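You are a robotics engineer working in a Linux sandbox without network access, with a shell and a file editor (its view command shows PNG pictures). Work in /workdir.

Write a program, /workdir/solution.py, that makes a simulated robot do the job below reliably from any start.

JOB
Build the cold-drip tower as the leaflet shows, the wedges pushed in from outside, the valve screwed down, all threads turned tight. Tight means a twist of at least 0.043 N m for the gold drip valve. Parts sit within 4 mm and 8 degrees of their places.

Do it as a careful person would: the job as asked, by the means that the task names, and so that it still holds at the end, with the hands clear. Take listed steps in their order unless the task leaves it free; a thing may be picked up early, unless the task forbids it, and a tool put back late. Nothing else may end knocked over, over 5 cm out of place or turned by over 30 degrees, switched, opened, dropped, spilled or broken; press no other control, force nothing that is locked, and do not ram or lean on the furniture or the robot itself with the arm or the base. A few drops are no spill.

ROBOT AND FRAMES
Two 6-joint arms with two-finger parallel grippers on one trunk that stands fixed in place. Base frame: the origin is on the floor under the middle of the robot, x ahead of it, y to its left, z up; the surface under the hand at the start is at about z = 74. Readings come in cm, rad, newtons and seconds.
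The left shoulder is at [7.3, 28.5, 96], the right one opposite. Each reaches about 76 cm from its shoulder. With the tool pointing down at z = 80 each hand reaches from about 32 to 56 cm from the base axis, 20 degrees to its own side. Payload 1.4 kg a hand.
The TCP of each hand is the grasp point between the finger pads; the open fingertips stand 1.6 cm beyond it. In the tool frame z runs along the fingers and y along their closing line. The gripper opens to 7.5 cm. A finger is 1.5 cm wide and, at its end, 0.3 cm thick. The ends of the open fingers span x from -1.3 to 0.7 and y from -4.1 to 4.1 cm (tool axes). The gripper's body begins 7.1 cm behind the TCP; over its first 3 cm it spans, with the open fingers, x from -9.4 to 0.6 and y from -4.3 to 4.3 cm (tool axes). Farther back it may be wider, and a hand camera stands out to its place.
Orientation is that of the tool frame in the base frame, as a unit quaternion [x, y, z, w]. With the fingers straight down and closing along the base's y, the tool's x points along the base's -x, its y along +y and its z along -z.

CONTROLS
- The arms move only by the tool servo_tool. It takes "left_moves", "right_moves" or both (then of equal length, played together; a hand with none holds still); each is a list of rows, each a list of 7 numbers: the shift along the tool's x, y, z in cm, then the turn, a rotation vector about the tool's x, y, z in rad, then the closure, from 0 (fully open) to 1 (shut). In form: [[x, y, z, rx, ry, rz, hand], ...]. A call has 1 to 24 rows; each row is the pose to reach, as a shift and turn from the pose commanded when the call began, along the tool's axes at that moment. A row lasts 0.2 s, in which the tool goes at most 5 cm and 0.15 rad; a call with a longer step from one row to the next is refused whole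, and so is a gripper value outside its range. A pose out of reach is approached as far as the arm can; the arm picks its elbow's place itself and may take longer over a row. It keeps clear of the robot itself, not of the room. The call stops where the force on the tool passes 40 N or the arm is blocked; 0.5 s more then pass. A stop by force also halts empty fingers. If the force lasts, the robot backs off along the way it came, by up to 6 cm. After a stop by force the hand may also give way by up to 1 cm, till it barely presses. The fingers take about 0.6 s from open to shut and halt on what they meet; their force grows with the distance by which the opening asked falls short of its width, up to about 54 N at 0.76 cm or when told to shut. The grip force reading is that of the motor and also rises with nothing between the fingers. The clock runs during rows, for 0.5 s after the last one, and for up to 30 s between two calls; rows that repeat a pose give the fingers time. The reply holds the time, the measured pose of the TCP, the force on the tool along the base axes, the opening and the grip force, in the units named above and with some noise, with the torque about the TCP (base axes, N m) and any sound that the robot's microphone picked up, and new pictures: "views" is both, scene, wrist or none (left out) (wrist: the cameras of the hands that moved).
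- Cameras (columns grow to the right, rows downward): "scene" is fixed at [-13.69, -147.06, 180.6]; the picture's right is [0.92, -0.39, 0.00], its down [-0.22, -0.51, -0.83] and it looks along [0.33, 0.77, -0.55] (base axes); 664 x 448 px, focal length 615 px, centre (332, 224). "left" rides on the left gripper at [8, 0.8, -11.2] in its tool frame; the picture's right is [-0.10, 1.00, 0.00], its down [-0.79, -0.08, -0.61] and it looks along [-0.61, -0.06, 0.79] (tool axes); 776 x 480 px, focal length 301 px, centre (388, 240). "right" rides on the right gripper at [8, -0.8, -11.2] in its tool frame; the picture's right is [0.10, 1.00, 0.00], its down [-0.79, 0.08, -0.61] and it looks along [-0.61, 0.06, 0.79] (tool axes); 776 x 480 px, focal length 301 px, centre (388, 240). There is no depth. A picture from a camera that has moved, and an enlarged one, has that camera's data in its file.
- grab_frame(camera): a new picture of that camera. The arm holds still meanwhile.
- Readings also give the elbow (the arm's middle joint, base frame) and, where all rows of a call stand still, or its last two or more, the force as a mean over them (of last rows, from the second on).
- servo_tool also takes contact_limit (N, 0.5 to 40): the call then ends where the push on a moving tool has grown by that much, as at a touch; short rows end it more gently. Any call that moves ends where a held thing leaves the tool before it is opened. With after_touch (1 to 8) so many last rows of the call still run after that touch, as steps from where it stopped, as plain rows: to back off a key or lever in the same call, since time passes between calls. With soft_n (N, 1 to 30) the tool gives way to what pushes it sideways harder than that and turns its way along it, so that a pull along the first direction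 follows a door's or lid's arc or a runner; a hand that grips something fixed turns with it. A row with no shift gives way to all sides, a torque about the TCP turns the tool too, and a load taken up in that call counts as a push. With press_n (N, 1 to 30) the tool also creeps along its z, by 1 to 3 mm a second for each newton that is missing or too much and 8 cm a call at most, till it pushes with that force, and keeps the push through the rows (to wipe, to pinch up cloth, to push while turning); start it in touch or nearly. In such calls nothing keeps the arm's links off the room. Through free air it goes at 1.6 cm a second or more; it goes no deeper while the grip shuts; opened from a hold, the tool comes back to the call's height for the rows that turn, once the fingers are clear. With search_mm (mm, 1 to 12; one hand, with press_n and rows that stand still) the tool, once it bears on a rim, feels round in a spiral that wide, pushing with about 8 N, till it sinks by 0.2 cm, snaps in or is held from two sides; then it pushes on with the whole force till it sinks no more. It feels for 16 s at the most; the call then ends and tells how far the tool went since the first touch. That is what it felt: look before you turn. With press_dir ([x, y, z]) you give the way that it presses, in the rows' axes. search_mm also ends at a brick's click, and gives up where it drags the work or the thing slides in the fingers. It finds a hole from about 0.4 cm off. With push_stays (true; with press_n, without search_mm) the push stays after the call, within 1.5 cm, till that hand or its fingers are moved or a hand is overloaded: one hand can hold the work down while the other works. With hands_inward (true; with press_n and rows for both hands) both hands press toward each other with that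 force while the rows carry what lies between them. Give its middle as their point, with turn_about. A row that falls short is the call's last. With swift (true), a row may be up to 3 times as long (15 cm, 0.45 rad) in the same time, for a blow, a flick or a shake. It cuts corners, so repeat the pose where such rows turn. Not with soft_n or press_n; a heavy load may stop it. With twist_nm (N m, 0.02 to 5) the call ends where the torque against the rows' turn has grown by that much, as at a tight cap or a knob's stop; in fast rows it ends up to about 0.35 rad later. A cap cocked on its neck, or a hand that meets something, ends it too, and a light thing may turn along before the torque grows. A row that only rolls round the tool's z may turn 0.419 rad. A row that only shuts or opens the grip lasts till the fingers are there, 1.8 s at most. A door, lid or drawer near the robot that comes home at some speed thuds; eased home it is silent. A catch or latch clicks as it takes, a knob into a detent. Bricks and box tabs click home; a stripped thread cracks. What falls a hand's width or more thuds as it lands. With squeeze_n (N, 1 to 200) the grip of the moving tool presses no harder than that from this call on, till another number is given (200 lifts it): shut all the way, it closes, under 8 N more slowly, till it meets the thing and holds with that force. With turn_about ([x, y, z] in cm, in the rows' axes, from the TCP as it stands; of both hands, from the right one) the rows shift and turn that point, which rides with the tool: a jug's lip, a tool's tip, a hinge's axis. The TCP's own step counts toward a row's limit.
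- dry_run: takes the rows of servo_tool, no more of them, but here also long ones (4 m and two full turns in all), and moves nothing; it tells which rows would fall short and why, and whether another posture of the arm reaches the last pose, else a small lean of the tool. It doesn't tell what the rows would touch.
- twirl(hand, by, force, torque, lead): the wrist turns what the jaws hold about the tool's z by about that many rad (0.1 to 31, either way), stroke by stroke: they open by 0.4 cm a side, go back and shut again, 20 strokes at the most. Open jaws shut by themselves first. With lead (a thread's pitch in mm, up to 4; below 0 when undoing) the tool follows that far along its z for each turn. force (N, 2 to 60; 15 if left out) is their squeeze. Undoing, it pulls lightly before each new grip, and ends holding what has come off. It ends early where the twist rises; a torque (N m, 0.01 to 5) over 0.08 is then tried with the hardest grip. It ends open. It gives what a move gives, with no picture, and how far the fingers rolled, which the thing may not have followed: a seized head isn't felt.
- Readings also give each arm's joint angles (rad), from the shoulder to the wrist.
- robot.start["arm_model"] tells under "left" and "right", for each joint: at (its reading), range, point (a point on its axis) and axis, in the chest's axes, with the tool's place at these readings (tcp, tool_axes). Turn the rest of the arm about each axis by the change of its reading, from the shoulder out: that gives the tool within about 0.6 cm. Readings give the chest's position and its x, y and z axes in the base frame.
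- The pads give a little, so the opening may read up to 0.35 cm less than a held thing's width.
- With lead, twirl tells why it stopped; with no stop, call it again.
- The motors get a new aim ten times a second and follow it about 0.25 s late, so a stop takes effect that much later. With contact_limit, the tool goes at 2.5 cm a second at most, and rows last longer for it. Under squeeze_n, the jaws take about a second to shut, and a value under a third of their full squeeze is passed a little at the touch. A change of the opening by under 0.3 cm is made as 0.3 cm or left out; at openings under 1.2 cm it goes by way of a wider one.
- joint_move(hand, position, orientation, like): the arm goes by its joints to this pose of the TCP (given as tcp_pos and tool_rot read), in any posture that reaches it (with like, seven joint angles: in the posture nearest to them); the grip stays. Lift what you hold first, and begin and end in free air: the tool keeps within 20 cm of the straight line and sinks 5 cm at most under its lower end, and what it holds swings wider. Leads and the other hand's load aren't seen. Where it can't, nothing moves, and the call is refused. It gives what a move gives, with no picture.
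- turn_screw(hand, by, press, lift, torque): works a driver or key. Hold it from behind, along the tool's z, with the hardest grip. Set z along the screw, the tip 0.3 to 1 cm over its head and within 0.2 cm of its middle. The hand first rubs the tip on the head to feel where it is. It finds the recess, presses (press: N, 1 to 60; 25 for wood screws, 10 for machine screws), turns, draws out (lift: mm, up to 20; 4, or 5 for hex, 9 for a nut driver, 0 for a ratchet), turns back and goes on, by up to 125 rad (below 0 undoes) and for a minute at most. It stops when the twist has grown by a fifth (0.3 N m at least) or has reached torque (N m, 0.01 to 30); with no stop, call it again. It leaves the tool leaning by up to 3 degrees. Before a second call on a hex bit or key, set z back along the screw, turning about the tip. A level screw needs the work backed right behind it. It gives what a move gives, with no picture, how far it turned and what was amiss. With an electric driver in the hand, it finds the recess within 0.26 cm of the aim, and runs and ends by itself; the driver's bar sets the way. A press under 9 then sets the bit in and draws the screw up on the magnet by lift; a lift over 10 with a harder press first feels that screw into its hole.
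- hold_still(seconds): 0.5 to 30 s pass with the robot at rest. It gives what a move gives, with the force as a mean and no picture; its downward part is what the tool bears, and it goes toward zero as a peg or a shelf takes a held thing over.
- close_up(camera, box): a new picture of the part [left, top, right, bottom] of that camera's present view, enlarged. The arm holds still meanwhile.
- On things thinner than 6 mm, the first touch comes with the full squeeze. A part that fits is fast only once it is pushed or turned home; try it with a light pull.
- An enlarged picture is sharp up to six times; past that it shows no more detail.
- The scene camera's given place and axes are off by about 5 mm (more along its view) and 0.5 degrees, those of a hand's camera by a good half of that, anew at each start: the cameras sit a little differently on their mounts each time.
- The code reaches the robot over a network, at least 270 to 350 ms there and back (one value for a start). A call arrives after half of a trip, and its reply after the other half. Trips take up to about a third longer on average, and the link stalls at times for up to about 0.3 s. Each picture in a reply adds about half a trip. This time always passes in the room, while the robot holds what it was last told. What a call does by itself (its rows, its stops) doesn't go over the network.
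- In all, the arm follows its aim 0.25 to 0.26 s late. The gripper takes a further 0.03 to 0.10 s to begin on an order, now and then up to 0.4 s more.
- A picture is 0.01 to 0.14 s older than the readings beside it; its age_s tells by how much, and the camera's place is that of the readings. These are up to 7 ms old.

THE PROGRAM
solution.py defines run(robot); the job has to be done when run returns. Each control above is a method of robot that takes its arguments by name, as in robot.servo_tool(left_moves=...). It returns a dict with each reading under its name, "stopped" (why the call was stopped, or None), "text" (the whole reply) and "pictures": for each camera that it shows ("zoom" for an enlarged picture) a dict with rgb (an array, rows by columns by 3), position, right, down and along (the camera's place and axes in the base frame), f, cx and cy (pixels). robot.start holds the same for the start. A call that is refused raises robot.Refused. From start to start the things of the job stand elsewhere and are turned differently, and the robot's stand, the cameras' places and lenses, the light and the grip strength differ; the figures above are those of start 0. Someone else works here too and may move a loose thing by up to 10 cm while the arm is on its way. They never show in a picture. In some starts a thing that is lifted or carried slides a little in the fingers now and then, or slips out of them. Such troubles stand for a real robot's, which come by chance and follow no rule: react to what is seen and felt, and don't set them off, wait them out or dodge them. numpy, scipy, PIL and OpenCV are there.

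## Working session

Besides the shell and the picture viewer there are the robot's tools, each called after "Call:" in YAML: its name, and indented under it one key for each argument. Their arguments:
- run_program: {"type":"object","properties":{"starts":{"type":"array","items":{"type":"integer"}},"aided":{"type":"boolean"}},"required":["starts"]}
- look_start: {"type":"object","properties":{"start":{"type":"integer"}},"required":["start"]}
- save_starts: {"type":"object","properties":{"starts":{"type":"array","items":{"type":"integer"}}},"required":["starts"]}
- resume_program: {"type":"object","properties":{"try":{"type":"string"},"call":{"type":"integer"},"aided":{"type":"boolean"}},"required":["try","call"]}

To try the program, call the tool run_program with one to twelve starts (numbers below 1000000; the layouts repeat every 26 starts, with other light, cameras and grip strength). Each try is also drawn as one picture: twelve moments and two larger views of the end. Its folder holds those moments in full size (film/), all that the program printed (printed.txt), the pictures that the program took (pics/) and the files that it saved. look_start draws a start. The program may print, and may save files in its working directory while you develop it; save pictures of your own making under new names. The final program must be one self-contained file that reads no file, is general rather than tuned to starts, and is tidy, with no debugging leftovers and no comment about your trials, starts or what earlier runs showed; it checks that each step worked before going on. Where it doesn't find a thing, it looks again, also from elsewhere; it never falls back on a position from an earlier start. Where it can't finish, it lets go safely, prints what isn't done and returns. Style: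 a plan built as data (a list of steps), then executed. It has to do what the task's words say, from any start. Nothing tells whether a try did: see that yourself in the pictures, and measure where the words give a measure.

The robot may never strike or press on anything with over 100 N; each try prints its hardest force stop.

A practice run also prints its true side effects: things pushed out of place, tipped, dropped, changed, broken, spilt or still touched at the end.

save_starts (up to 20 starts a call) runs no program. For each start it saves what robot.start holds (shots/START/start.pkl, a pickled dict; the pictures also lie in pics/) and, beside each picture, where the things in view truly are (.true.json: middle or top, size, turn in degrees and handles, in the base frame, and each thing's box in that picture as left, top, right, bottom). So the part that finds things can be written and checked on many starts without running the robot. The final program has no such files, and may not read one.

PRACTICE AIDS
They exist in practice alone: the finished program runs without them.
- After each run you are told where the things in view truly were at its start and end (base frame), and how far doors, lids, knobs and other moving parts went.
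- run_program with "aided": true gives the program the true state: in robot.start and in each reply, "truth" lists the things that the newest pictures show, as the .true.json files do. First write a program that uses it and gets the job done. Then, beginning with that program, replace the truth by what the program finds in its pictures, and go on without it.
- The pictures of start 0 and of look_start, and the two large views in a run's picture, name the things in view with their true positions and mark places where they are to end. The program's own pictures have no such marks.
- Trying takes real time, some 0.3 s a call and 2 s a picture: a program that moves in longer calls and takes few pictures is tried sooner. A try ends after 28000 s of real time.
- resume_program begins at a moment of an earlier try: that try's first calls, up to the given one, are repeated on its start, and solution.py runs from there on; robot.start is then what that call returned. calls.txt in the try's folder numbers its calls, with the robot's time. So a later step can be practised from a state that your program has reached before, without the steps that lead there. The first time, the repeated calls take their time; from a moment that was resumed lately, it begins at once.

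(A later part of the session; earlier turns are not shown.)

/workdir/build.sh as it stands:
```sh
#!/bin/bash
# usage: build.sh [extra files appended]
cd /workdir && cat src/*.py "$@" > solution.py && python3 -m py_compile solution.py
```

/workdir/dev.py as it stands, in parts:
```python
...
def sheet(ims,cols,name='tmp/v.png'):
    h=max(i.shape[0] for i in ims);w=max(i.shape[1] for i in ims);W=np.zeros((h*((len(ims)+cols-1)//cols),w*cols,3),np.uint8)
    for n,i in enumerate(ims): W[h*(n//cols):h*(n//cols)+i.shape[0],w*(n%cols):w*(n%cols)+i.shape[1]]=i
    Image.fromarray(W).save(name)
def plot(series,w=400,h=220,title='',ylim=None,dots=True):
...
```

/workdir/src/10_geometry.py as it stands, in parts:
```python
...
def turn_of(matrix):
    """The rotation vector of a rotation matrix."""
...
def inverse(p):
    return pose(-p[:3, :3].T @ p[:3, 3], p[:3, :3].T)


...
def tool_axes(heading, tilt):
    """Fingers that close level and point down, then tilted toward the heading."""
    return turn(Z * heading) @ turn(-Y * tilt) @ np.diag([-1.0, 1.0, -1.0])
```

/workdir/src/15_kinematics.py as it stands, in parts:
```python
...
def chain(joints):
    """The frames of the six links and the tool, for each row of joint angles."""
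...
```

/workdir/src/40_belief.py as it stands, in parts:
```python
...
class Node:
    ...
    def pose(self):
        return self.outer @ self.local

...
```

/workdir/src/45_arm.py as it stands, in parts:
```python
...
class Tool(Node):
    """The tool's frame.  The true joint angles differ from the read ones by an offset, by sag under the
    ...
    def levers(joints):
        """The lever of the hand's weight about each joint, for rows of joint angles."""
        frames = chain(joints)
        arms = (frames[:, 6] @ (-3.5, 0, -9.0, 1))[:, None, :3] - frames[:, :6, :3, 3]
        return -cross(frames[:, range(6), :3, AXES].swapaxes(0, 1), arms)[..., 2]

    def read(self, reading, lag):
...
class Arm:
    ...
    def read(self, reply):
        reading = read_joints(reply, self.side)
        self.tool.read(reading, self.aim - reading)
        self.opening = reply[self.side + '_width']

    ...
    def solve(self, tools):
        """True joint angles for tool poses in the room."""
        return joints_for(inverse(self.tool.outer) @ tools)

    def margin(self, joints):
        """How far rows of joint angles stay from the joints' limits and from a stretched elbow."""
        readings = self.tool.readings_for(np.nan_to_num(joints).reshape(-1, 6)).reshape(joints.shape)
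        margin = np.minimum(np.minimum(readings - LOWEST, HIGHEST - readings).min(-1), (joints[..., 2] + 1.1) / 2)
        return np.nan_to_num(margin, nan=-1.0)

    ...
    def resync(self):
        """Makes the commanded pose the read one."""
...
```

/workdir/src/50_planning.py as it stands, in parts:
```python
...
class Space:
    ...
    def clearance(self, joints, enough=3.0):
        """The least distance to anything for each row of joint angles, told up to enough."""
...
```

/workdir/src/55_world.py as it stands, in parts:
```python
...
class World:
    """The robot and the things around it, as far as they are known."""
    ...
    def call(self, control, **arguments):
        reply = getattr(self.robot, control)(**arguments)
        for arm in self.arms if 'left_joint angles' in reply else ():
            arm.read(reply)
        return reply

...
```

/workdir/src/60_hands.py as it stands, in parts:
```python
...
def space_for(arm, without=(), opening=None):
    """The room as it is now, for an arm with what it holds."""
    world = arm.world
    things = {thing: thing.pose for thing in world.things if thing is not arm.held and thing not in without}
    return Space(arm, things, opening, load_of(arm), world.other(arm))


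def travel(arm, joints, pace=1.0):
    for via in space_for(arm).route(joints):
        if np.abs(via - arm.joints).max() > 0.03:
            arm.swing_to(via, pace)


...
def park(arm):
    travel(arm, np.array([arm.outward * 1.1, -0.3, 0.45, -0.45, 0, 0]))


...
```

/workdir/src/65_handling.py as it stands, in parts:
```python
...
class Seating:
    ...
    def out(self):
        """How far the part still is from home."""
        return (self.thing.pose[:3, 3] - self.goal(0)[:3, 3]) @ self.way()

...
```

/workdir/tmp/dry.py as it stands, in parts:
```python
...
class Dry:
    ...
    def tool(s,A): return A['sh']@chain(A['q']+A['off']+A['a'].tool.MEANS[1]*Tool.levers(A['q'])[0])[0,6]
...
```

Call:
run_program:
  starts: [1,2]

```text
start 1: the program ran to its end; ended at 409 s after 246 calls; force stops 0; side effects: none; picture: runs/021_start1/film.png
truly, at the start (base frame, cm): walnut tower base middle [32.1, -15.6, 75.0], turned -179.0 degrees; walnut upright middle [59.0, 23.0, 86.3], turned -83.0 degrees; bamboo wedge middle [29.9, -27.2, 74.9], turned 36.0 degrees; walnut upright middle [60.1, 14.0, 86.3], turned -83.0 degrees; bamboo wedge middle [37.7, -42.7, 74.9], turned -123.0 degrees; short walnut shelf middle [28.5, 24.4, 75.6], turned -97.0 degrees; long walnut shelf middle [29.4, 1.0, 74.6], turned 161.0 degrees; gold drip dish middle [37.9, -33.1, 74.7], turned -64.0 degrees; small glass carafe middle [23.7, -46.7, 77.1], turned 171.0 degrees; white carafe collar middle [28.5, -58.1, 74.9], turned -112.0 degrees; short brewing glass middle [50.7, -21.6, 76.6], turned -37.0 degrees; steel tea basket middle [55.9, -33.4, 76.3], turned 91.0 degrees; white drip spreader middle [56.5, -43.3, 75.0], turned 107.0 degrees; tall blue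 water glass middle [51.3, 1.0, 77.7], turned 73.0 degrees; round walnut lid middle [47.7, -32.1, 74.8], turned 99.0 degrees; gold drip valve middle [40.5, -55.1, 74.8], turned -11.0 degrees
truly, at the end (base frame, cm): walnut tower base middle [32.1, -15.6, 75.0], turned -179.0 degrees; walnut upright middle [59.0, 23.0, 86.3], turned -83.0 degrees; walnut upright middle [60.1, 14.0, 86.3], turned -83.0 degrees; bamboo wedge middle [37.7, -42.7, 74.9], turned -123.0 degrees; short walnut shelf middle [28.5, 24.4, 75.6], turned -97.0 degrees; long walnut shelf middle [29.4, 1.0, 74.6], turned 161.0 degrees; gold drip dish middle [37.9, -33.1, 74.7], turned -64.0 degrees; small glass carafe middle [23.7, -46.7, 77.1], turned 171.0 degrees; white carafe collar middle [28.5, -58.1, 74.9], turned -112.0 degrees; short brewing glass middle [50.7, -21.6, 76.6], turned -37.0 degrees; steel tea basket middle [55.9, -33.4, 76.3], turned 91.0 degrees; white drip spreader middle [56.5, -43.3, 75.0], turned 107.0 degrees; tall blue water glass middle [51.3, 1.0, 77.7], turned 73.0 degrees; round walnut lid middle [47.7, -32.1, 74.8], turned 99.0 degrees; gold drip valve middle [40.5, -55.1, 74.8], turned -11.0 degrees; beech shelf rest middle [32.8, 17.4, 74.6], turned -118.0 degrees

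start 2: the program ran to its end; ended at 427 s after 246 calls; force stops 0; side effects: none; picture: runs/021_start2/film.png
truly, at the start (base frame, cm): walnut tower base middle [44.8, -5.4, 75.0], turned 23.0 degrees; walnut upright middle [58.3, 18.5, 86.3], turned -91.0 degrees; bamboo wedge middle [52.1, -32.8, 74.9], turned 133.0 degrees; walnut upright middle [58.2, 9.5, 86.3], turned -91.0 degrees; bamboo wedge middle [49.9, -17.9, 74.9], turned 27.0 degrees; short walnut shelf middle [27.8, -4.4, 74.6], turned 88.0 degrees; long walnut shelf middle [36.3, 27.9, 75.3], turned -111.0 degrees; gold drip dish middle [30.0, -26.1, 74.7], turned -76.0 degrees; small glass carafe middle [51.4, -54.5, 77.1], turned -5.0 degrees; white carafe collar middle [29.7, -42.9, 74.9], turned 146.0 degrees; short brewing glass middle [39.2, -23.5, 76.6], turned -161.0 degrees; steel tea basket middle [38.4, -39.0, 76.3], turned -90.0 degrees; white drip spreader middle [49.3, -40.7, 75.0], turned 99.0 degrees; tall blue water glass middle [59.7, -23.8, 77.7], turned 91.0 degrees; round walnut lid middle [60.2, -50.4, 74.8], turned 98.0 degrees; gold drip valve middle [62.6, -42.6, 75.3], turned -171.0 degrees
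truly, at the end (base frame, cm): walnut tower base middle [44.8, -5.4, 75.0], turned 23.0 degrees; walnut upright middle [58.3, 18.5, 86.3], turned -91.0 degrees; bamboo wedge middle [52.1, -32.8, 74.9], turned 133.0 degrees; walnut upright middle [58.2, 9.5, 86.3], turned -91.0 degrees; bamboo wedge middle [49.9, -17.9, 74.9], turned 27.0 degrees; short walnut shelf middle [27.8, -4.4, 74.6], turned 88.0 degrees; long walnut shelf middle [36.3, 27.9, 75.3], turned -111.0 degrees; gold drip dish middle [30.0, -26.1, 74.7], turned -76.0 degrees; small glass carafe middle [51.4, -54.5, 77.1], turned -5.0 degrees; white carafe collar middle [29.7, -42.9, 74.9], turned 146.0 degrees; short brewing glass middle [39.2, -23.5, 76.6], turned -161.0 degrees; steel tea basket middle [38.4, -39.0, 76.3], turned -90.0 degrees; white drip spreader middle [49.3, -40.7, 75.0], turned 99.0 degrees; tall blue water glass middle [59.7, -23.8, 77.7], turned 91.0 degrees; round walnut lid middle [60.2, -50.4, 74.8], turned 98.0 degrees; gold drip valve middle [62.6, -42.6, 75.3], turned -171.0 degrees
```

```bash
cd /workdir && cat > tmp/f1.py <<'EOF'
exec(open('/workdir/dev.py').read())
ims=[]
for s,side in ((1,0),(2,1)):
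  D=pickle.load(open(f'runs/021_start{s}/log.pkl','rb'))
  for j in (0,1,2,3):
    ser=[]
    for mode in ['step','ramp','pulse1','pulse2']:
        R=[(r[side][2][j],q[side][j]-r[side][0][j]) for m,r,q,_ in D if m==mode];R=np.array(R)*1e3;ser.append((R[:,0],R[:,1]))
    ims.append(plot(ser,400,330,f'start{s} side{side} j{j}',(-50,50),'only'))
sheet(ims,4)
EOF
python3 tmp/f1.py
```

```text
(no output)
```

View /workdir/tmp/v.png

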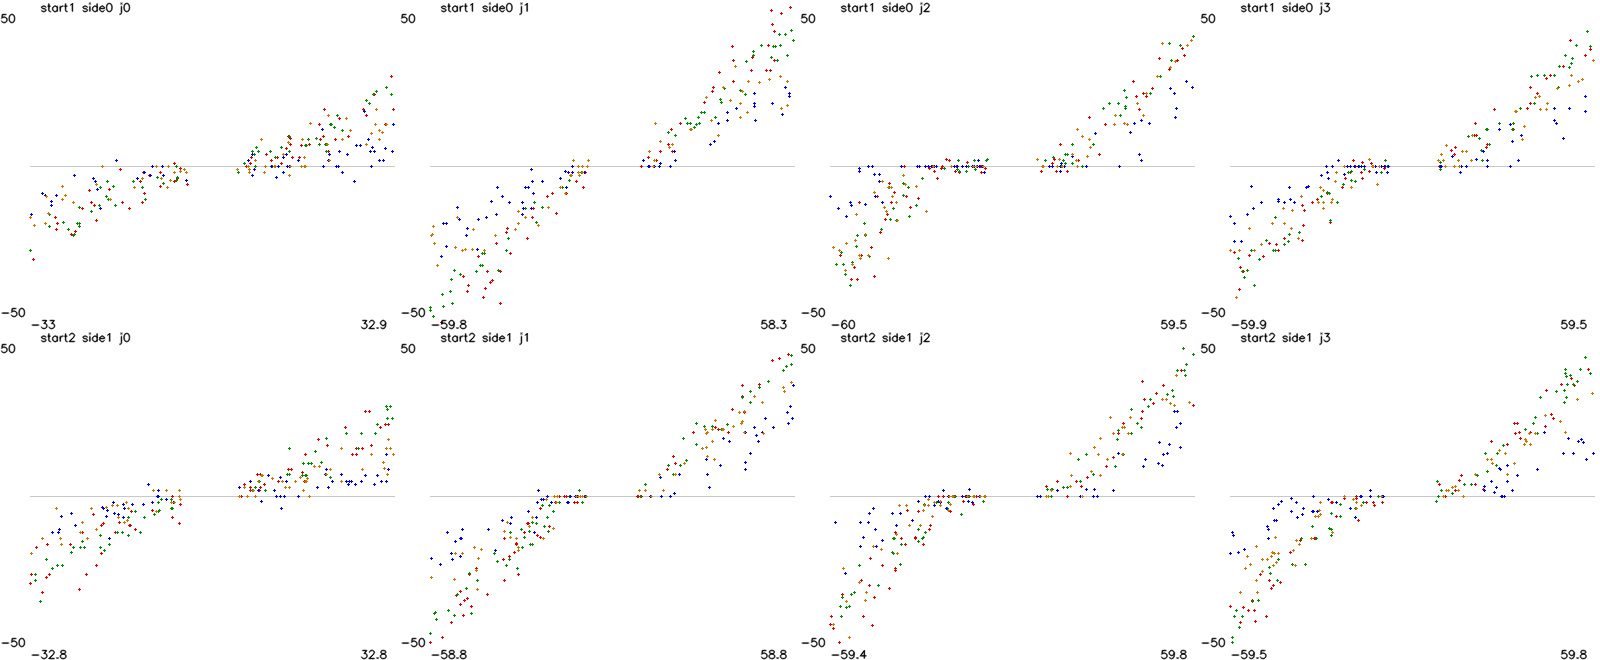

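```bash
cd /workdir && cat > tmp/f2.py <<'EOF'
exec(open('/workdir/dev.py').read())
ims=[]
for s,side in ((1,0),(2,1)):
  D=pickle.load(open(f'runs/021_start{s}/log.pkl','rb'))
  for j in (0,1,2,3):
    R=np.array([(n,r[side][2][j],q[side][j]-r[side][0][j],q[side][j],m=='step',r[side][0][j]) for n,(m,r,q,_) in enumerate(D) if m in('step','ramp')])
    R=R[np.abs(R[:,2])>.006];lag=(R[:,1]-R[:,2])*1e3
    ims.append(plot([(R[k,3]*1e3,lag[k]) for k in (R[:,1]>0,R[:,1]<0)],400,250,f'start{s} j{j} lag vs angle',(-35,35),'only'))
for s in (1,2):
  D=pickle.load(open(f'runs/021_start{s}/log.pkl','rb'))
  for side in (0,1):
    o=[]
    for j in range(6):
      for mode in ('step','ramp'):
        R=np.array([(r[side][2][j],q[side][j]-r[side][0][j]) for m,r,q,_ in D if m==mode])*1e3;R=R[np.abs(R[:,1])>6];lag=R[:,0]-R[:,1]
        o.append('%s%3.0f/%3.0f~%.1f'%('|' if mode=='step' else '',lag[R[:,0]>0].mean(),lag[R[:,0]<0].mean(),np.sqrt((lag[R[:,0]>0].var()+lag[R[:,0]<0].var())/2)))
    print(s,side,*o)
sheet(ims,4)
EOF
python3 tmp/f2.py
```

```text
1 0 |  9/ -6~4.3   8/ -7~3.2 |  7/ -6~5.5  12/-11~3.3 | 17/-23~6.0  15/-23~4.1 | 15/-19~4.5  15/-18~4.0 |  9/-12~4.3   8/-11~3.3 | 11/-13~4.2  10/-12~3.0
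1 1 |  5/ -5~4.9   7/ -6~2.6 |  9/-13~5.1  11/-16~3.3 | 18/-16~4.7  17/-19~3.2 | 14/-20~5.5  15/-19~3.3 | 15/-16~4.3  12/-17~2.2 | 12/-14~3.6  12/-12~2.5
2 0 |  4/ -4~4.9   5/ -6~3.2 |  8/-13~5.1  10/-14~3.4 | 16/-20~5.0  15/-21~4.0 | 15/-15~5.5  16/-16~3.4 | 15/-15~4.0  15/-15~3.3 | 13/-11~3.9  13/-13~3.4
2 1 |  6/ -5~5.2   6/ -5~3.3 | 10/-13~3.8  11/-14~3.4 | 16/-16~5.6  16/-18~4.1 | 14/-16~4.6  14/-17~3.4 | 13/-15~4.1  14/-14~3.4 | 13/-15~4.1  11/-15~2.9
```

View /workdir/tmp/v.png

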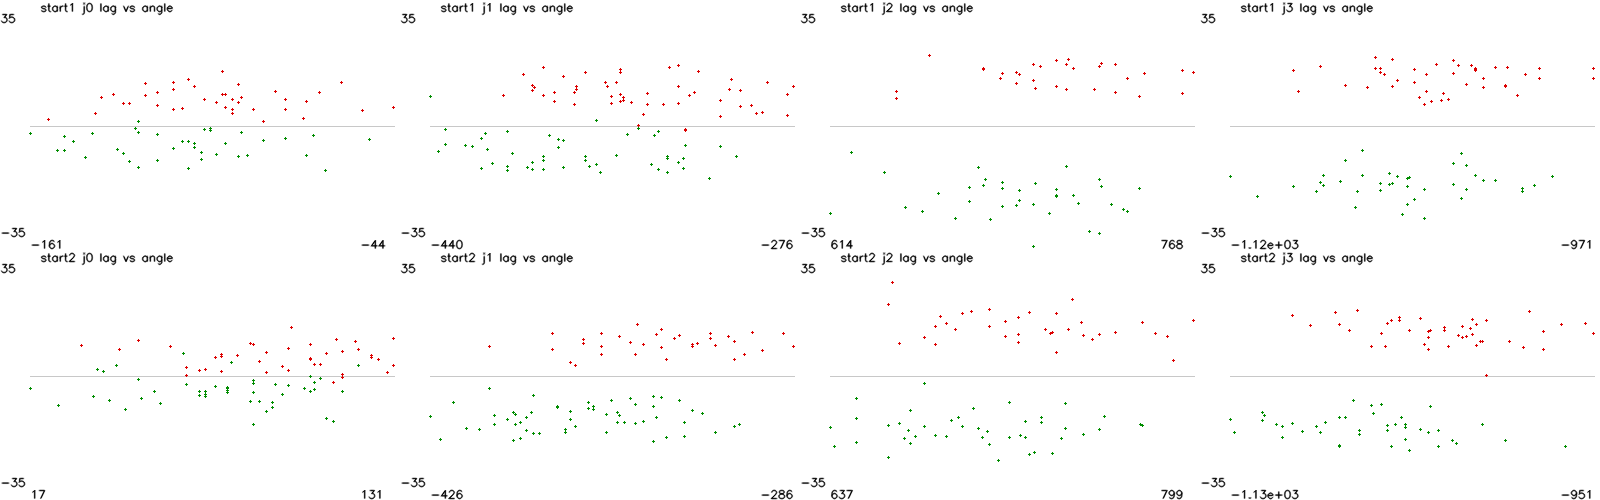

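```bash
cd /workdir && cat > exp/e11.py <<'EOF'


def run(robot):
    import pickle
    w=World(robot);rng=np.random.default_rng(0);out=[]
    for a in w.arms: a.resync()
    for a in w.arms: park(a)
    for post in range(16):
        for a in w.arms:
            while True:
                b=rng.uniform(1.0,1.3)*a.outward;r=rng.uniform(24,66)
                J=a.solve(pose((6+r*np.cos(b),30*a.outward+r*np.sin(b),rng.uniform(88,104)),tool_axes(b+rng.uniform(-.8,.8),rng.uniform(0,1.2))))
                if a.margin(J[None])[0]>.15 and space_for(a).clearance(J)[0]>2.9 and r*np.sin(abs(b))<48: break
            travel(a,J)
        for n in range(16):
            mode=n%4;k={};rec=[]
            for a in w.arms:
                q=a.tool.reading;d=np.where(rng.random(6)<.5,1,-1);band=np.array([7,12+.25*abs(Tool.levers(q)[0,1]),18,16,13,13])*1e-3;p=d*(band+rng.uniform(.003,.016,6))
                rows=[[q+p],list(np.linspace(a.aim,q+p,4)[1:]),list(np.linspace(a.aim,q+p,11)[1:]),list(np.linspace(q+.5*d*band,q+p,6))][mode]+[q+p]*2
                M=inverse(chain(a.aim)[0,6])@chain(np.array(rows))[:,6];rec.append((q.copy(),a.aim.copy(),p))
                k[a.side+'_moves']=[[*m[:3,3].tolist(),*turn_of(m[:3,:3]).tolist(),0] for m in M];a.new=rows[-1]
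            try:
                old=[a.aim for a in w.arms]
                for a in w.arms: a.aim=a.new
                r=w.call('servo_tool',**k)
            except robot.Refused:
                for a,o in zip(w.arms,old): a.aim=o
                continue
            out.append((mode,rec,[a.tool.reading.copy() for a in w.arms],r['stopped']))
        pickle.dump(out,open('log.pkl','wb'))
EOF
./build.sh exp/e11.py
```

```text
(no output)
```

Call:
run_program:
  starts: [1,2]

```text
start 1: the program ran to its end; ended at 686 s after 292 calls; force stops 0; side effects: none; picture: runs/022_start1/film.png
truly, at the start (base frame, cm): walnut tower base middle [32.1, -15.6, 75.0], turned -179.0 degrees; walnut upright middle [59.0, 23.0, 86.3], turned -83.0 degrees; bamboo wedge middle [29.9, -27.2, 74.9], turned 36.0 degrees; walnut upright middle [60.1, 14.0, 86.3], turned -83.0 degrees; bamboo wedge middle [37.7, -42.7, 74.9], turned -123.0 degrees; short walnut shelf middle [28.5, 24.4, 75.6], turned -97.0 degrees; long walnut shelf middle [29.4, 1.0, 74.6], turned 161.0 degrees; gold drip dish middle [37.9, -33.1, 74.7], turned -64.0 degrees; small glass carafe middle [23.7, -46.7, 77.1], turned 171.0 degrees; white carafe collar middle [28.5, -58.1, 74.9], turned -112.0 degrees; short brewing glass middle [50.7, -21.6, 76.6], turned -37.0 degrees; steel tea basket middle [55.9, -33.4, 76.3], turned 91.0 degrees; white drip spreader middle [56.5, -43.3, 75.0], turned 107.0 degrees; tall blue water glass middle [51.3, 1.0, 77.7], turned 73.0 degrees; round walnut lid middle [47.7, -32.1, 74.8], turned 99.0 degrees; gold drip valve middle [40.5, -55.1, 74.8], turned -11.0 degrees
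truly, at the end (base frame, cm): walnut tower base middle [32.1, -15.6, 75.0], turned -179.0 degrees; walnut upright middle [59.0, 23.0, 86.3], turned -83.0 degrees; bamboo wedge middle [29.9, -27.2, 74.9], turned 36.0 degrees; walnut upright middle [60.1, 14.0, 86.3], turned -83.0 degrees; bamboo wedge middle [37.7, -42.7, 74.9], turned -123.0 degrees; short walnut shelf middle [28.5, 24.4, 75.6], turned -97.0 degrees; long walnut shelf middle [29.4, 1.0, 74.6], turned 161.0 degrees; gold drip dish middle [37.9, -33.1, 74.7], turned -64.0 degrees; white carafe collar middle [28.5, -58.1, 74.9], turned -112.0 degrees; short brewing glass middle [50.7, -21.6, 76.6], turned -37.0 degrees; steel tea basket middle [55.9, -33.4, 76.3], turned 91.0 degrees; white drip spreader middle [56.5, -43.3, 75.0], turned 107.0 degrees; tall blue water glass middle [51.3, 1.0, 77.7], turned 73.0 degrees; round walnut lid middle [47.7, -32.1, 74.8], turned 99.0 degrees; gold drip valve middle [40.5, -55.1, 74.8], turned -11.0 degrees; beech valve rest middle [48.6, -49.0, 78.1], turned -90.0 degrees

start 2: the program ran to its end; ended at 701 s after 292 calls; force stops 0; side effects: none; picture: runs/022_start2/film.png
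truly, at the start (base frame, cm): walnut tower base middle [44.8, -5.4, 75.0], turned 23.0 degrees; walnut upright middle [58.3, 18.5, 86.3], turned -91.0 degrees; bamboo wedge middle [52.1, -32.8, 74.9], turned 133.0 degrees; walnut upright middle [58.2, 9.5, 86.3], turned -91.0 degrees; bamboo wedge middle [49.9, -17.9, 74.9], turned 27.0 degrees; short walnut shelf middle [27.8, -4.4, 74.6], turned 88.0 degrees; long walnut shelf middle [36.3, 27.9, 75.3], turned -111.0 degrees; gold drip dish middle [30.0, -26.1, 74.7], turned -76.0 degrees; small glass carafe middle [51.4, -54.5, 77.1], turned -5.0 degrees; white carafe collar middle [29.7, -42.9, 74.9], turned 146.0 degrees; short brewing glass middle [39.2, -23.5, 76.6], turned -161.0 degrees; steel tea basket middle [38.4, -39.0, 76.3], turned -90.0 degrees; white drip spreader middle [49.3, -40.7, 75.0], turned 99.0 degrees; tall blue water glass middle [59.7, -23.8, 77.7], turned 91.0 degrees; round walnut lid middle [60.2, -50.4, 74.8], turned 98.0 degrees; gold drip valve middle [62.6, -42.6, 75.3], turned -171.0 degrees
truly, at the end (base frame, cm): walnut tower base middle [44.8, -5.4, 75.0], turned 23.0 degrees; walnut upright middle [58.3, 18.5, 86.3], turned -91.0 degrees; bamboo wedge middle [52.1, -32.8, 74.9], turned 133.0 degrees; walnut upright middle [58.2, 9.5, 86.3], turned -91.0 degrees; bamboo wedge middle [49.9, -17.9, 74.9], turned 27.0 degrees; short walnut shelf middle [27.8, -4.4, 74.6], turned 88.0 degrees; long walnut shelf middle [36.3, 27.9, 75.3], turned -111.0 degrees; gold drip dish middle [30.0, -26.1, 74.7], turned -76.0 degrees; small glass carafe middle [51.4, -54.5, 77.1], turned -5.0 degrees; white carafe collar middle [29.7, -42.9, 74.9], turned 146.0 degrees; short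 brewing glass middle [39.2, -23.5, 76.6], turned -161.0 degrees; steel tea basket middle [38.4, -39.0, 76.3], turned -90.0 degrees; white drip spreader middle [49.3, -40.7, 75.0], turned 99.0 degrees; tall blue water glass middle [59.7, -23.8, 77.7], turned 91.0 degrees; round walnut lid middle [60.2, -50.4, 74.8], turned 98.0 degrees; gold drip valve middle [62.6, -42.6, 75.3], turned -171.0 degrees
```

```bash
cd /workdir && wc -l src/*.py && ls runs | tail -20
```

```text
   109 src/10_geometry.py
    54 src/15_kinematics.py
   211 src/20_shapes.py
   188 src/30_vision.py
   124 src/35_finding.py
   107 src/40_belief.py
   245 src/45_arm.py
    98 src/50_planning.py
   129 src/52_grasps.py
   232 src/55_world.py
    76 src/60_hands.py
   272 src/65_handling.py
    43 src/70_site.py
    63 src/75_jobs.py
    41 src/90_plan.py
  1992 total
013_start0
014_start0
015_start0
016_start1
016_start11
016_start12
016_start14
016_start19
016_start2
016_start3
016_start6
016_start8
016_start9
018_start0
019_start1
020_start1
021_start1
021_start2
022_start1
022_start2
```

```bash
cd /workdir && cat src/45_arm.py && cat exp/e11.py
```

```text
# ---------------------------------------------------------------- an arm

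FULL_OPENING = 7.5
FINGER_BACK = np.array([(0.65, 0.276, 1.6), (0.65, 0.759, -1.125), (0.65, 2.3, -4.8), (0.65, 2.3, -7.0)])
FINGER_PAD = np.array([(0.65, 0, 1.6), (-0.42, 0, 1.6), (-1.44, 0, 0.58), (-4.54, 0, -4.35)])


def both_fingers(points, opening):
    """Points of the finger on the tool's +y side, given from its pad, and their twins on the other."""
    points = np.array(points, float)
    points[..., 1] += opening / 2
    twins = points.copy()
    twins[..., 1] *= -1
    return np.concatenate([points, twins])


def balls(radius, xs, ys, zs):
    return [(x, y, z, radius) for x in xs for y in ys for z in zs]


def finger_balls():
    """Balls that fill a finger; those of the tip, which is steered by sight, may come closer to things."""
    result = []
    for z in (1.38, 0.7, 0.0, -0.8, -1.7, -2.7, -3.9, -5.9):
        radius = max(np.interp(-z, -FINGER_BACK[:, 2], FINGER_BACK[:, 1]) / 2, 0.22)
        far = np.interp(-z, (-1.6, -0.6, 3.8, 5.1), (-0.45, -1.5, -5.5, -9.9))
        spared = np.interp(z, (-1.5, 0.7), (0, 0.4))
        result += balls(radius - spared, np.linspace(far + radius, 0.65 - radius, 2 + int(-far / (1 + radius))), [radius], [z])
    return np.array(result)


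FINGER_BALLS = finger_balls()
PALM_BALLS = np.array(balls(1.2, np.linspace(-8.5, -0.5, 5), np.linspace(-3.6, 3.6, 5), [-7.4])
                      + balls(3.1, [-4.4], [0], np.linspace(-10.5, -18.5, 5)) + balls(1.5, [-8.3], [0], [-9.5])
                      + balls(3.9, [-11.2], [0], [-17.0]) + balls(0.7, np.linspace(-1, 6.5, 8), [0], [-12.3])
                      + balls(2.0, [8.4], [0], [-12.0]))
LINK_BALLS = {1: np.array(balls(4.2, [0], [0], np.linspace(0, 26.4, 6))),
              2: np.array(balls(3.8, np.linspace(4, 24.5, 6), [0], [6.0])),
              3: np.array(balls(3.6, [0], [0], [-3.7]))}


class Tool(Node):
    """The tool's frame.  The true joint angles differ from the read ones by an offset, by sag under the
    hand's weight, by play on the side the motor pulls to, and by a slack that changes as they move."""
    MEANS = np.array([[0] * 6, [0, 0, 0, 1e-3, 0, 0], [2.7e-3, 1e-3, 1e-3, 1e-3, 2.5e-3, 2.5e-3], [0] * 6], float)
    DEVIATIONS = np.array([[0.02, 0.03, 0.03, 0.06, 0.04, 0.06], [1e-6, 3e-4, 3e-4, 8e-4, 1e-3, 1e-3],
                           [1e-3] * 6, [1.5e-3, 1.5e-3, 1.5e-3, 2.5e-3, 2.5e-3, 2.5e-3]])

    def __init__(self, belief, shoulder, reading):
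        super().__init__(belief, shoulder, None, np.diag(self.DEVIATIONS.ravel() ** 2))
        self.errors, self.reading = self.MEANS.copy(), reading
        self.read(reading, np.zeros(6))

    @staticmethod
    def levers(joints):
        """The lever of the hand's weight about each joint, for rows of joint angles."""
        frames = chain(joints)
        arms = (frames[:, 6] @ (-3.5, 0, -9.0, 1))[:, None, :3] - frames[:, :6, :3, 3]
        return -cross(frames[:, range(6), :3, AXES].swapaxes(0, 1), arms)[..., 2]

    def read(self, reading, lag):
        kept = np.exp(-np.abs(reading - self.reading) / 0.03 - 0.003)
        slack = slice(self.part.stop - 6, self.part.stop)
        slope = np.zeros((6, len(self.belief.covariance)))
        slope[:, slack] = np.diag(kept)
        self.belief.replace(slack, slope, np.diag((1 - kept ** 2) * self.DEVIATIONS[3] ** 2))
        self.errors[3] *= kept
        self.reading, self.side = reading, np.tanh(lag / 0.004)
        self.causes = np.array([np.ones(6), self.levers(reading)[0], -self.side, np.ones(6)])
        self.correct(np.zeros(24))

    def correct(self, step):
        self.errors += step.reshape(4, 6)
        self.joints = self.reading + (self.errors * self.causes).sum(0)
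        self.frames = chain(self.joints)[0]
        self.local = self.frames[6]

    def own_slope(self, point):
        return np.tile(jacobian(self.outer @ self.frames, point), 4) * self.causes.ravel()

    def readings_for(self, joints):
        """What the motors will read at these true joint angles, play aside."""
        return joints - self.errors[0] - self.errors[1] * self.levers(joints)


class Arm:
    """One arm with its hand and camera.  It is steered by joint angles, with friction made up for."""
    ROW_TIME, MOST_ROWS = 0.2, 24
    SCATTER = 0.002

    def __init__(self, world, side, start):
        self.world, self.side = world, side
        self.outward = 1 if side == 'left' else -1
        belief, reading = world.belief, read_joints(start, side)
        shoulder = Node(belief, None, pose((6, 30 * self.outward, 96)), np.diag(np.array([1.5, 0.6, 0.5, 0.01, 0.02, 0.005]) ** 2))
        self.nominal_shoulder = shoulder.pose
        self.tool = Tool(belief, shoulder, reading)
        self.nominal_mount = inverse(shoulder.pose @ chain(reading)[0, 6]) @ camera_pose(start['pictures'][side])
        self.camera = Camera(side, start['pictures'][side], belief, self.tool, self.nominal_mount, doubt(0.35, 0.004))
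        self.aim, self.opening, self.closure = reading, start[side + '_width'], 0.0
        self.friction = np.outer((-1, 1), (0.007, 0.016, 0.016, 0.014, 0.012, 0.012))
        self.held = self.hold = None

    @property
    def pose(self):
        return self.tool.pose

    @property
    def joints(self):
        return self.tool.joints

    def read(self, reply):
        reading = read_joints(reply, self.side)
        self.tool.read(reading, self.aim - reading)
        self.opening = reply[self.side + '_width']

    def read_picture(self, picture):
        """The camera's place in a picture tells the present readings."""
        reading = joints_for(inverse(self.nominal_shoulder) @ camera_pose(picture) @ inverse(self.nominal_mount))
        self.tool.read(reading, self.aim - reading)

    def solve(self, tools):
        """True joint angles for tool poses in the room."""
        return joints_for(inverse(self.tool.outer) @ tools)

    def margin(self, joints):
        """How far rows of joint angles stay from the joints' limits and from a stretched elbow."""
        readings = self.tool.readings_for(np.nan_to_num(joints).reshape(-1, 6)).reshape(joints.shape)
        margin = np.minimum(np.minimum(readings - LOWEST, HIGHEST - readings).min(-1), (joints[..., 2] + 1.1) / 2)
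        return np.nan_to_num(margin, nan=-1.0)

    def balls(self, joints, opening=None, load=None):
        """Centres, for each row of joint angles, and radii of balls that cover the load, the hand and the links."""
        frames = self.tool.outer @ chain(joints)
        hand = np.vstack([both_fingers(FINGER_BALLS, self.opening if opening is None else opening), PALM_BALLS])
        if load is not None:
            hand = np.vstack([np.pad(load, ((0, 0), (0, 1))), hand])
        groups = {6: hand, **LINK_BALLS}
        centres = [group[:, :3] @ frames[:, i, :3, :3].swapaxes(1, 2) + frames[:, i, None, :3, 3] for i, group in groups.items()]
        return np.hstack(centres), np.concatenate([group[:, 3] for group in groups.values()])

    def resync(self):
        """Makes the commanded pose the read one."""
        self.aim = self.tool.reading
        here = self.nominal_shoulder @ chain(self.aim)[0, 6]
        try:
            self.world.call('joint_move', hand=self.side, position=here[:3, 3].tolist(),
                            orientation=Rotation.from_matrix(here[:3, :3]).as_quat().tolist())
        except self.world.robot.Refused:
            pass

    def send(self, aims, **options):
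        """Commands rows of motor angles."""
        aims = np.vstack([self.aim, np.clip(aims, LOWEST + 0.004, HIGHEST - 0.004)])
        counts = np.ceil(row_lengths(aims, 4.8, 0.145) + 1e-9).astype(int)
        aims = np.vstack([np.linspace(a, b, n + 1)[1:] for a, b, n in zip(aims, aims[1:], counts)])
        for batch in np.array_split(aims, int(np.ceil(len(aims) / self.MOST_ROWS))):
            moves = inverse(chain(self.aim)[0, 6]) @ chain(batch)[:, 6]
            rows = [[*move[:3, 3].tolist(), *turn_of(move[:3, :3]).tolist(), self.closure] for move in moves]
            self.aim = batch[-1]
            reply = self.world.call('servo_tool', **{self.side + '_moves': rows}, **options)
            if reply['stopped'] or np.abs(self.aim - self.tool.reading).max() > 0.2:
                self.resync()
                raise Trouble(f"the {self.side} arm was stopped: {reply['stopped'] or 'it was held back'}")
            if self.has_lost_hold():
                raise Trouble(f'the {self.held.kind} has left the fingers')

    def has_lost_hold(self):
        return self.held is not None and self.opening < self.hold.width * 0.7 - 0.2

    def follow(self, path, free=True):
        """Moves through rows of true joint angles; in free air it learns the joints' friction from the move."""
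        tool, before = self.tool, self.tool.reading
        readings = tool.readings_for(np.vstack([tool.joints, path]))
        readings = readings[1:] - readings[0] + before
        aims, turning_point, way = [], before, np.zeros(6)
        for reading, ahead in zip([before, *readings], [readings[min(3, len(path) - 1)], *readings]):
            moved = ahead - turning_point
            going = (np.abs(moved) > 0.001) | (moved * way > 0)
            way, turning_point = np.where(going, np.sign(moved), way), np.where(going, reading, turning_point)
            pulled = reading + tool.errors[2] * (way - tool.side) + np.where(way > 0, self.friction[1], self.friction[0])
            aims.append(np.where(way == 0, before + np.clip(self.aim - before, *0.7 * self.friction), pulled))
        self.send(aims + aims[-1:] * 2)
        if free:
            lag, pulling = self.aim - tool.reading, np.array([way < 0, way > 0])
            stuck = (tool.reading - before) * way < 0.003 + tool.errors[2] * (1 - way * tool.side)
            learnt = self.friction + 0.5 * (lag + stuck * way * 0.002 - self.friction)
            self.friction = np.where(pulling, np.clip(learnt, [[-0.06], [0.001]], [[-0.001], [0.05]]), self.friction)

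    def swing_to(self, joints, pace=1.0):
        """Moves along a straight line in joint space, easing in and out."""
        length = row_lengths(np.linspace(self.joints, joints, 9), 3.6 * pace, 0.11 * pace).max() * 8
        for goal in np.linspace(self.joints, joints, int(length / 17) + 2)[1:]:
            self.follow(self.joints + eased(length / (int(length / 17) + 1)) * (goal - self.joints), free=False)

    def line(self, start, goal, shares):
        """Joint angles at these shares of the straight way between two tool poses."""
        step = difference(goal, start)
        return self.solve(np.array([nudged(start, step * share) for share in np.ravel(shares)]))

    def glide(self, goal, speed=4.0, free=True):
        """Moves the tool along a straight line."""
        step = difference(goal, self.pose)
        path = self.line(self.pose, goal, eased(max(np.linalg.norm(step[:3]), 25 * np.linalg.norm(step[3:])) / speed / self.ROW_TIME))
        if self.margin(path).min() < -0.12:
            raise Trouble(f'the {self.side} arm cannot reach there')
        self.follow(path, free)

    def trim(self, error, point, tolerance, free=True):
        """Makes a small nudge about a point with those joints whose scatter harms it least."""
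        slope = jacobian(self.tool.outer @ self.tool.frames, point) / tolerance[:, None]
        room = self.tool.reading - np.array([LOWEST, HIGHEST]) + (self.friction - [[0.004], [-0.004]])
        slopes = slope * SUBSETS[:, None]
        steps = np.linalg.solve(slopes.swapaxes(1, 2) @ slopes + 50 * np.eye(6), slopes.swapaxes(1, 2) @ (error / tolerance)[:, None])[..., 0]
        steps = np.clip(np.sign(steps) * np.maximum(np.abs(steps), 0.0025) * SUBSETS, np.minimum(-room[0], 0), np.maximum(-room[1], 0))
        costs = ((steps @ slope.T - error / tolerance) ** 2).sum(1) + (slopes ** 2).sum((1, 2)) * self.SCATTER ** 2
        step = steps[costs.argmin()]
        count = 1 + int(np.abs(step).max() / 0.015)
        self.follow(self.joints + np.arange(1, count + 1)[:, None] / count * step, free)

    def grip(self, opening, squeeze=None):
        """Sets the fingers' opening; with a squeeze, they shut until they hold with that force."""
        self.closure = 1.0 if squeeze else float(np.clip(1 - opening / FULL_OPENING, 0, 1))
        here = self.tool.reading + np.clip(self.aim - self.tool.reading, *0.7 * self.friction)
        self.send([here] * (7 if squeeze else 4), **({'squeeze_n': squeeze} if squeeze else {}))


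SUBSETS = np.array(list(itertools.product((0, 1), repeat=6)))[1:]


def row_lengths(joints, shift, angle):
    """The steps between rows of joint angles, as multiples of an allowed shift or turn of the tool."""
    tools = chain(joints)[:, 6]
    shifts = np.linalg.norm(np.diff(tools[:, :3, 3], axis=0), axis=1)
    cosines = ((tools[1:, :3, :3] * tools[:-1, :3, :3]).sum((1, 2)) - 1) / 2
    return np.maximum(shifts / shift, np.arccos(np.clip(cosines, -1, 1)) / angle)


def eased(rows):
    """Shares of a way that takes about that many rows at full speed, as a column."""
    count = int(np.ceil(rows)) + 2
    speeds = np.minimum(np.minimum(np.arange(1, count + 1), np.arange(count, 0, -1)), 3)
    return (np.cumsum(speeds) / speeds.sum())[:, None]


def run(robot):
    import pickle
    w=World(robot);rng=np.random.default_rng(0);out=[]
    for a in w.arms: a.resync()
    for a in w.arms: park(a)
    for post in range(16):
        for a in w.arms:
            while True:
                b=rng.uniform(1.0,1.3)*a.outward;r=rng.uniform(24,66)
                J=a.solve(pose((6+r*np.cos(b),30*a.outward+r*np.sin(b),rng.uniform(88,104)),tool_axes(b+rng.uniform(-.8,.8),rng.uniform(0,1.2))))
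                if a.margin(J[None])[0]>.15 and space_for(a).clearance(J)[0]>2.9 and r*np.sin(abs(b))<48: break
            travel(a,J)
        for n in range(16):
            mode=n%4;k={};rec=[]
            for a in w.arms:
                q=a.tool.reading;d=np.where(rng.random(6)<.5,1,-1);band=np.array([7,12+.25*abs(Tool.levers(q)[0,1]),18,16,13,13])*1e-3;p=d*(band+rng.uniform(.003,.016,6))
                rows=[[q+p],list(np.linspace(a.aim,q+p,4)[1:]),list(np.linspace(a.aim,q+p,11)[1:]),list(np.linspace(q+.5*d*band,q+p,6))][mode]+[q+p]*2
                M=inverse(chain(a.aim)[0,6])@chain(np.array(rows))[:,6];rec.append((q.copy(),a.aim.copy(),p))
                k[a.side+'_moves']=[[*m[:3,3].tolist(),*turn_of(m[:3,:3]).tolist(),0] for m in M];a.new=rows[-1]
            try:
                old=[a.aim for a in w.arms]
                for a in w.arms: a.aim=a.new
                r=w.call('servo_tool',**k)
            except robot.Refused:
                for a,o in zip(w.arms,old): a.aim=o
                continue
            out.append((mode,rec,[a.tool.reading.copy() for a in w.arms],r['stopped']))
        pickle.dump(out,open('log.pkl','wb'))
```

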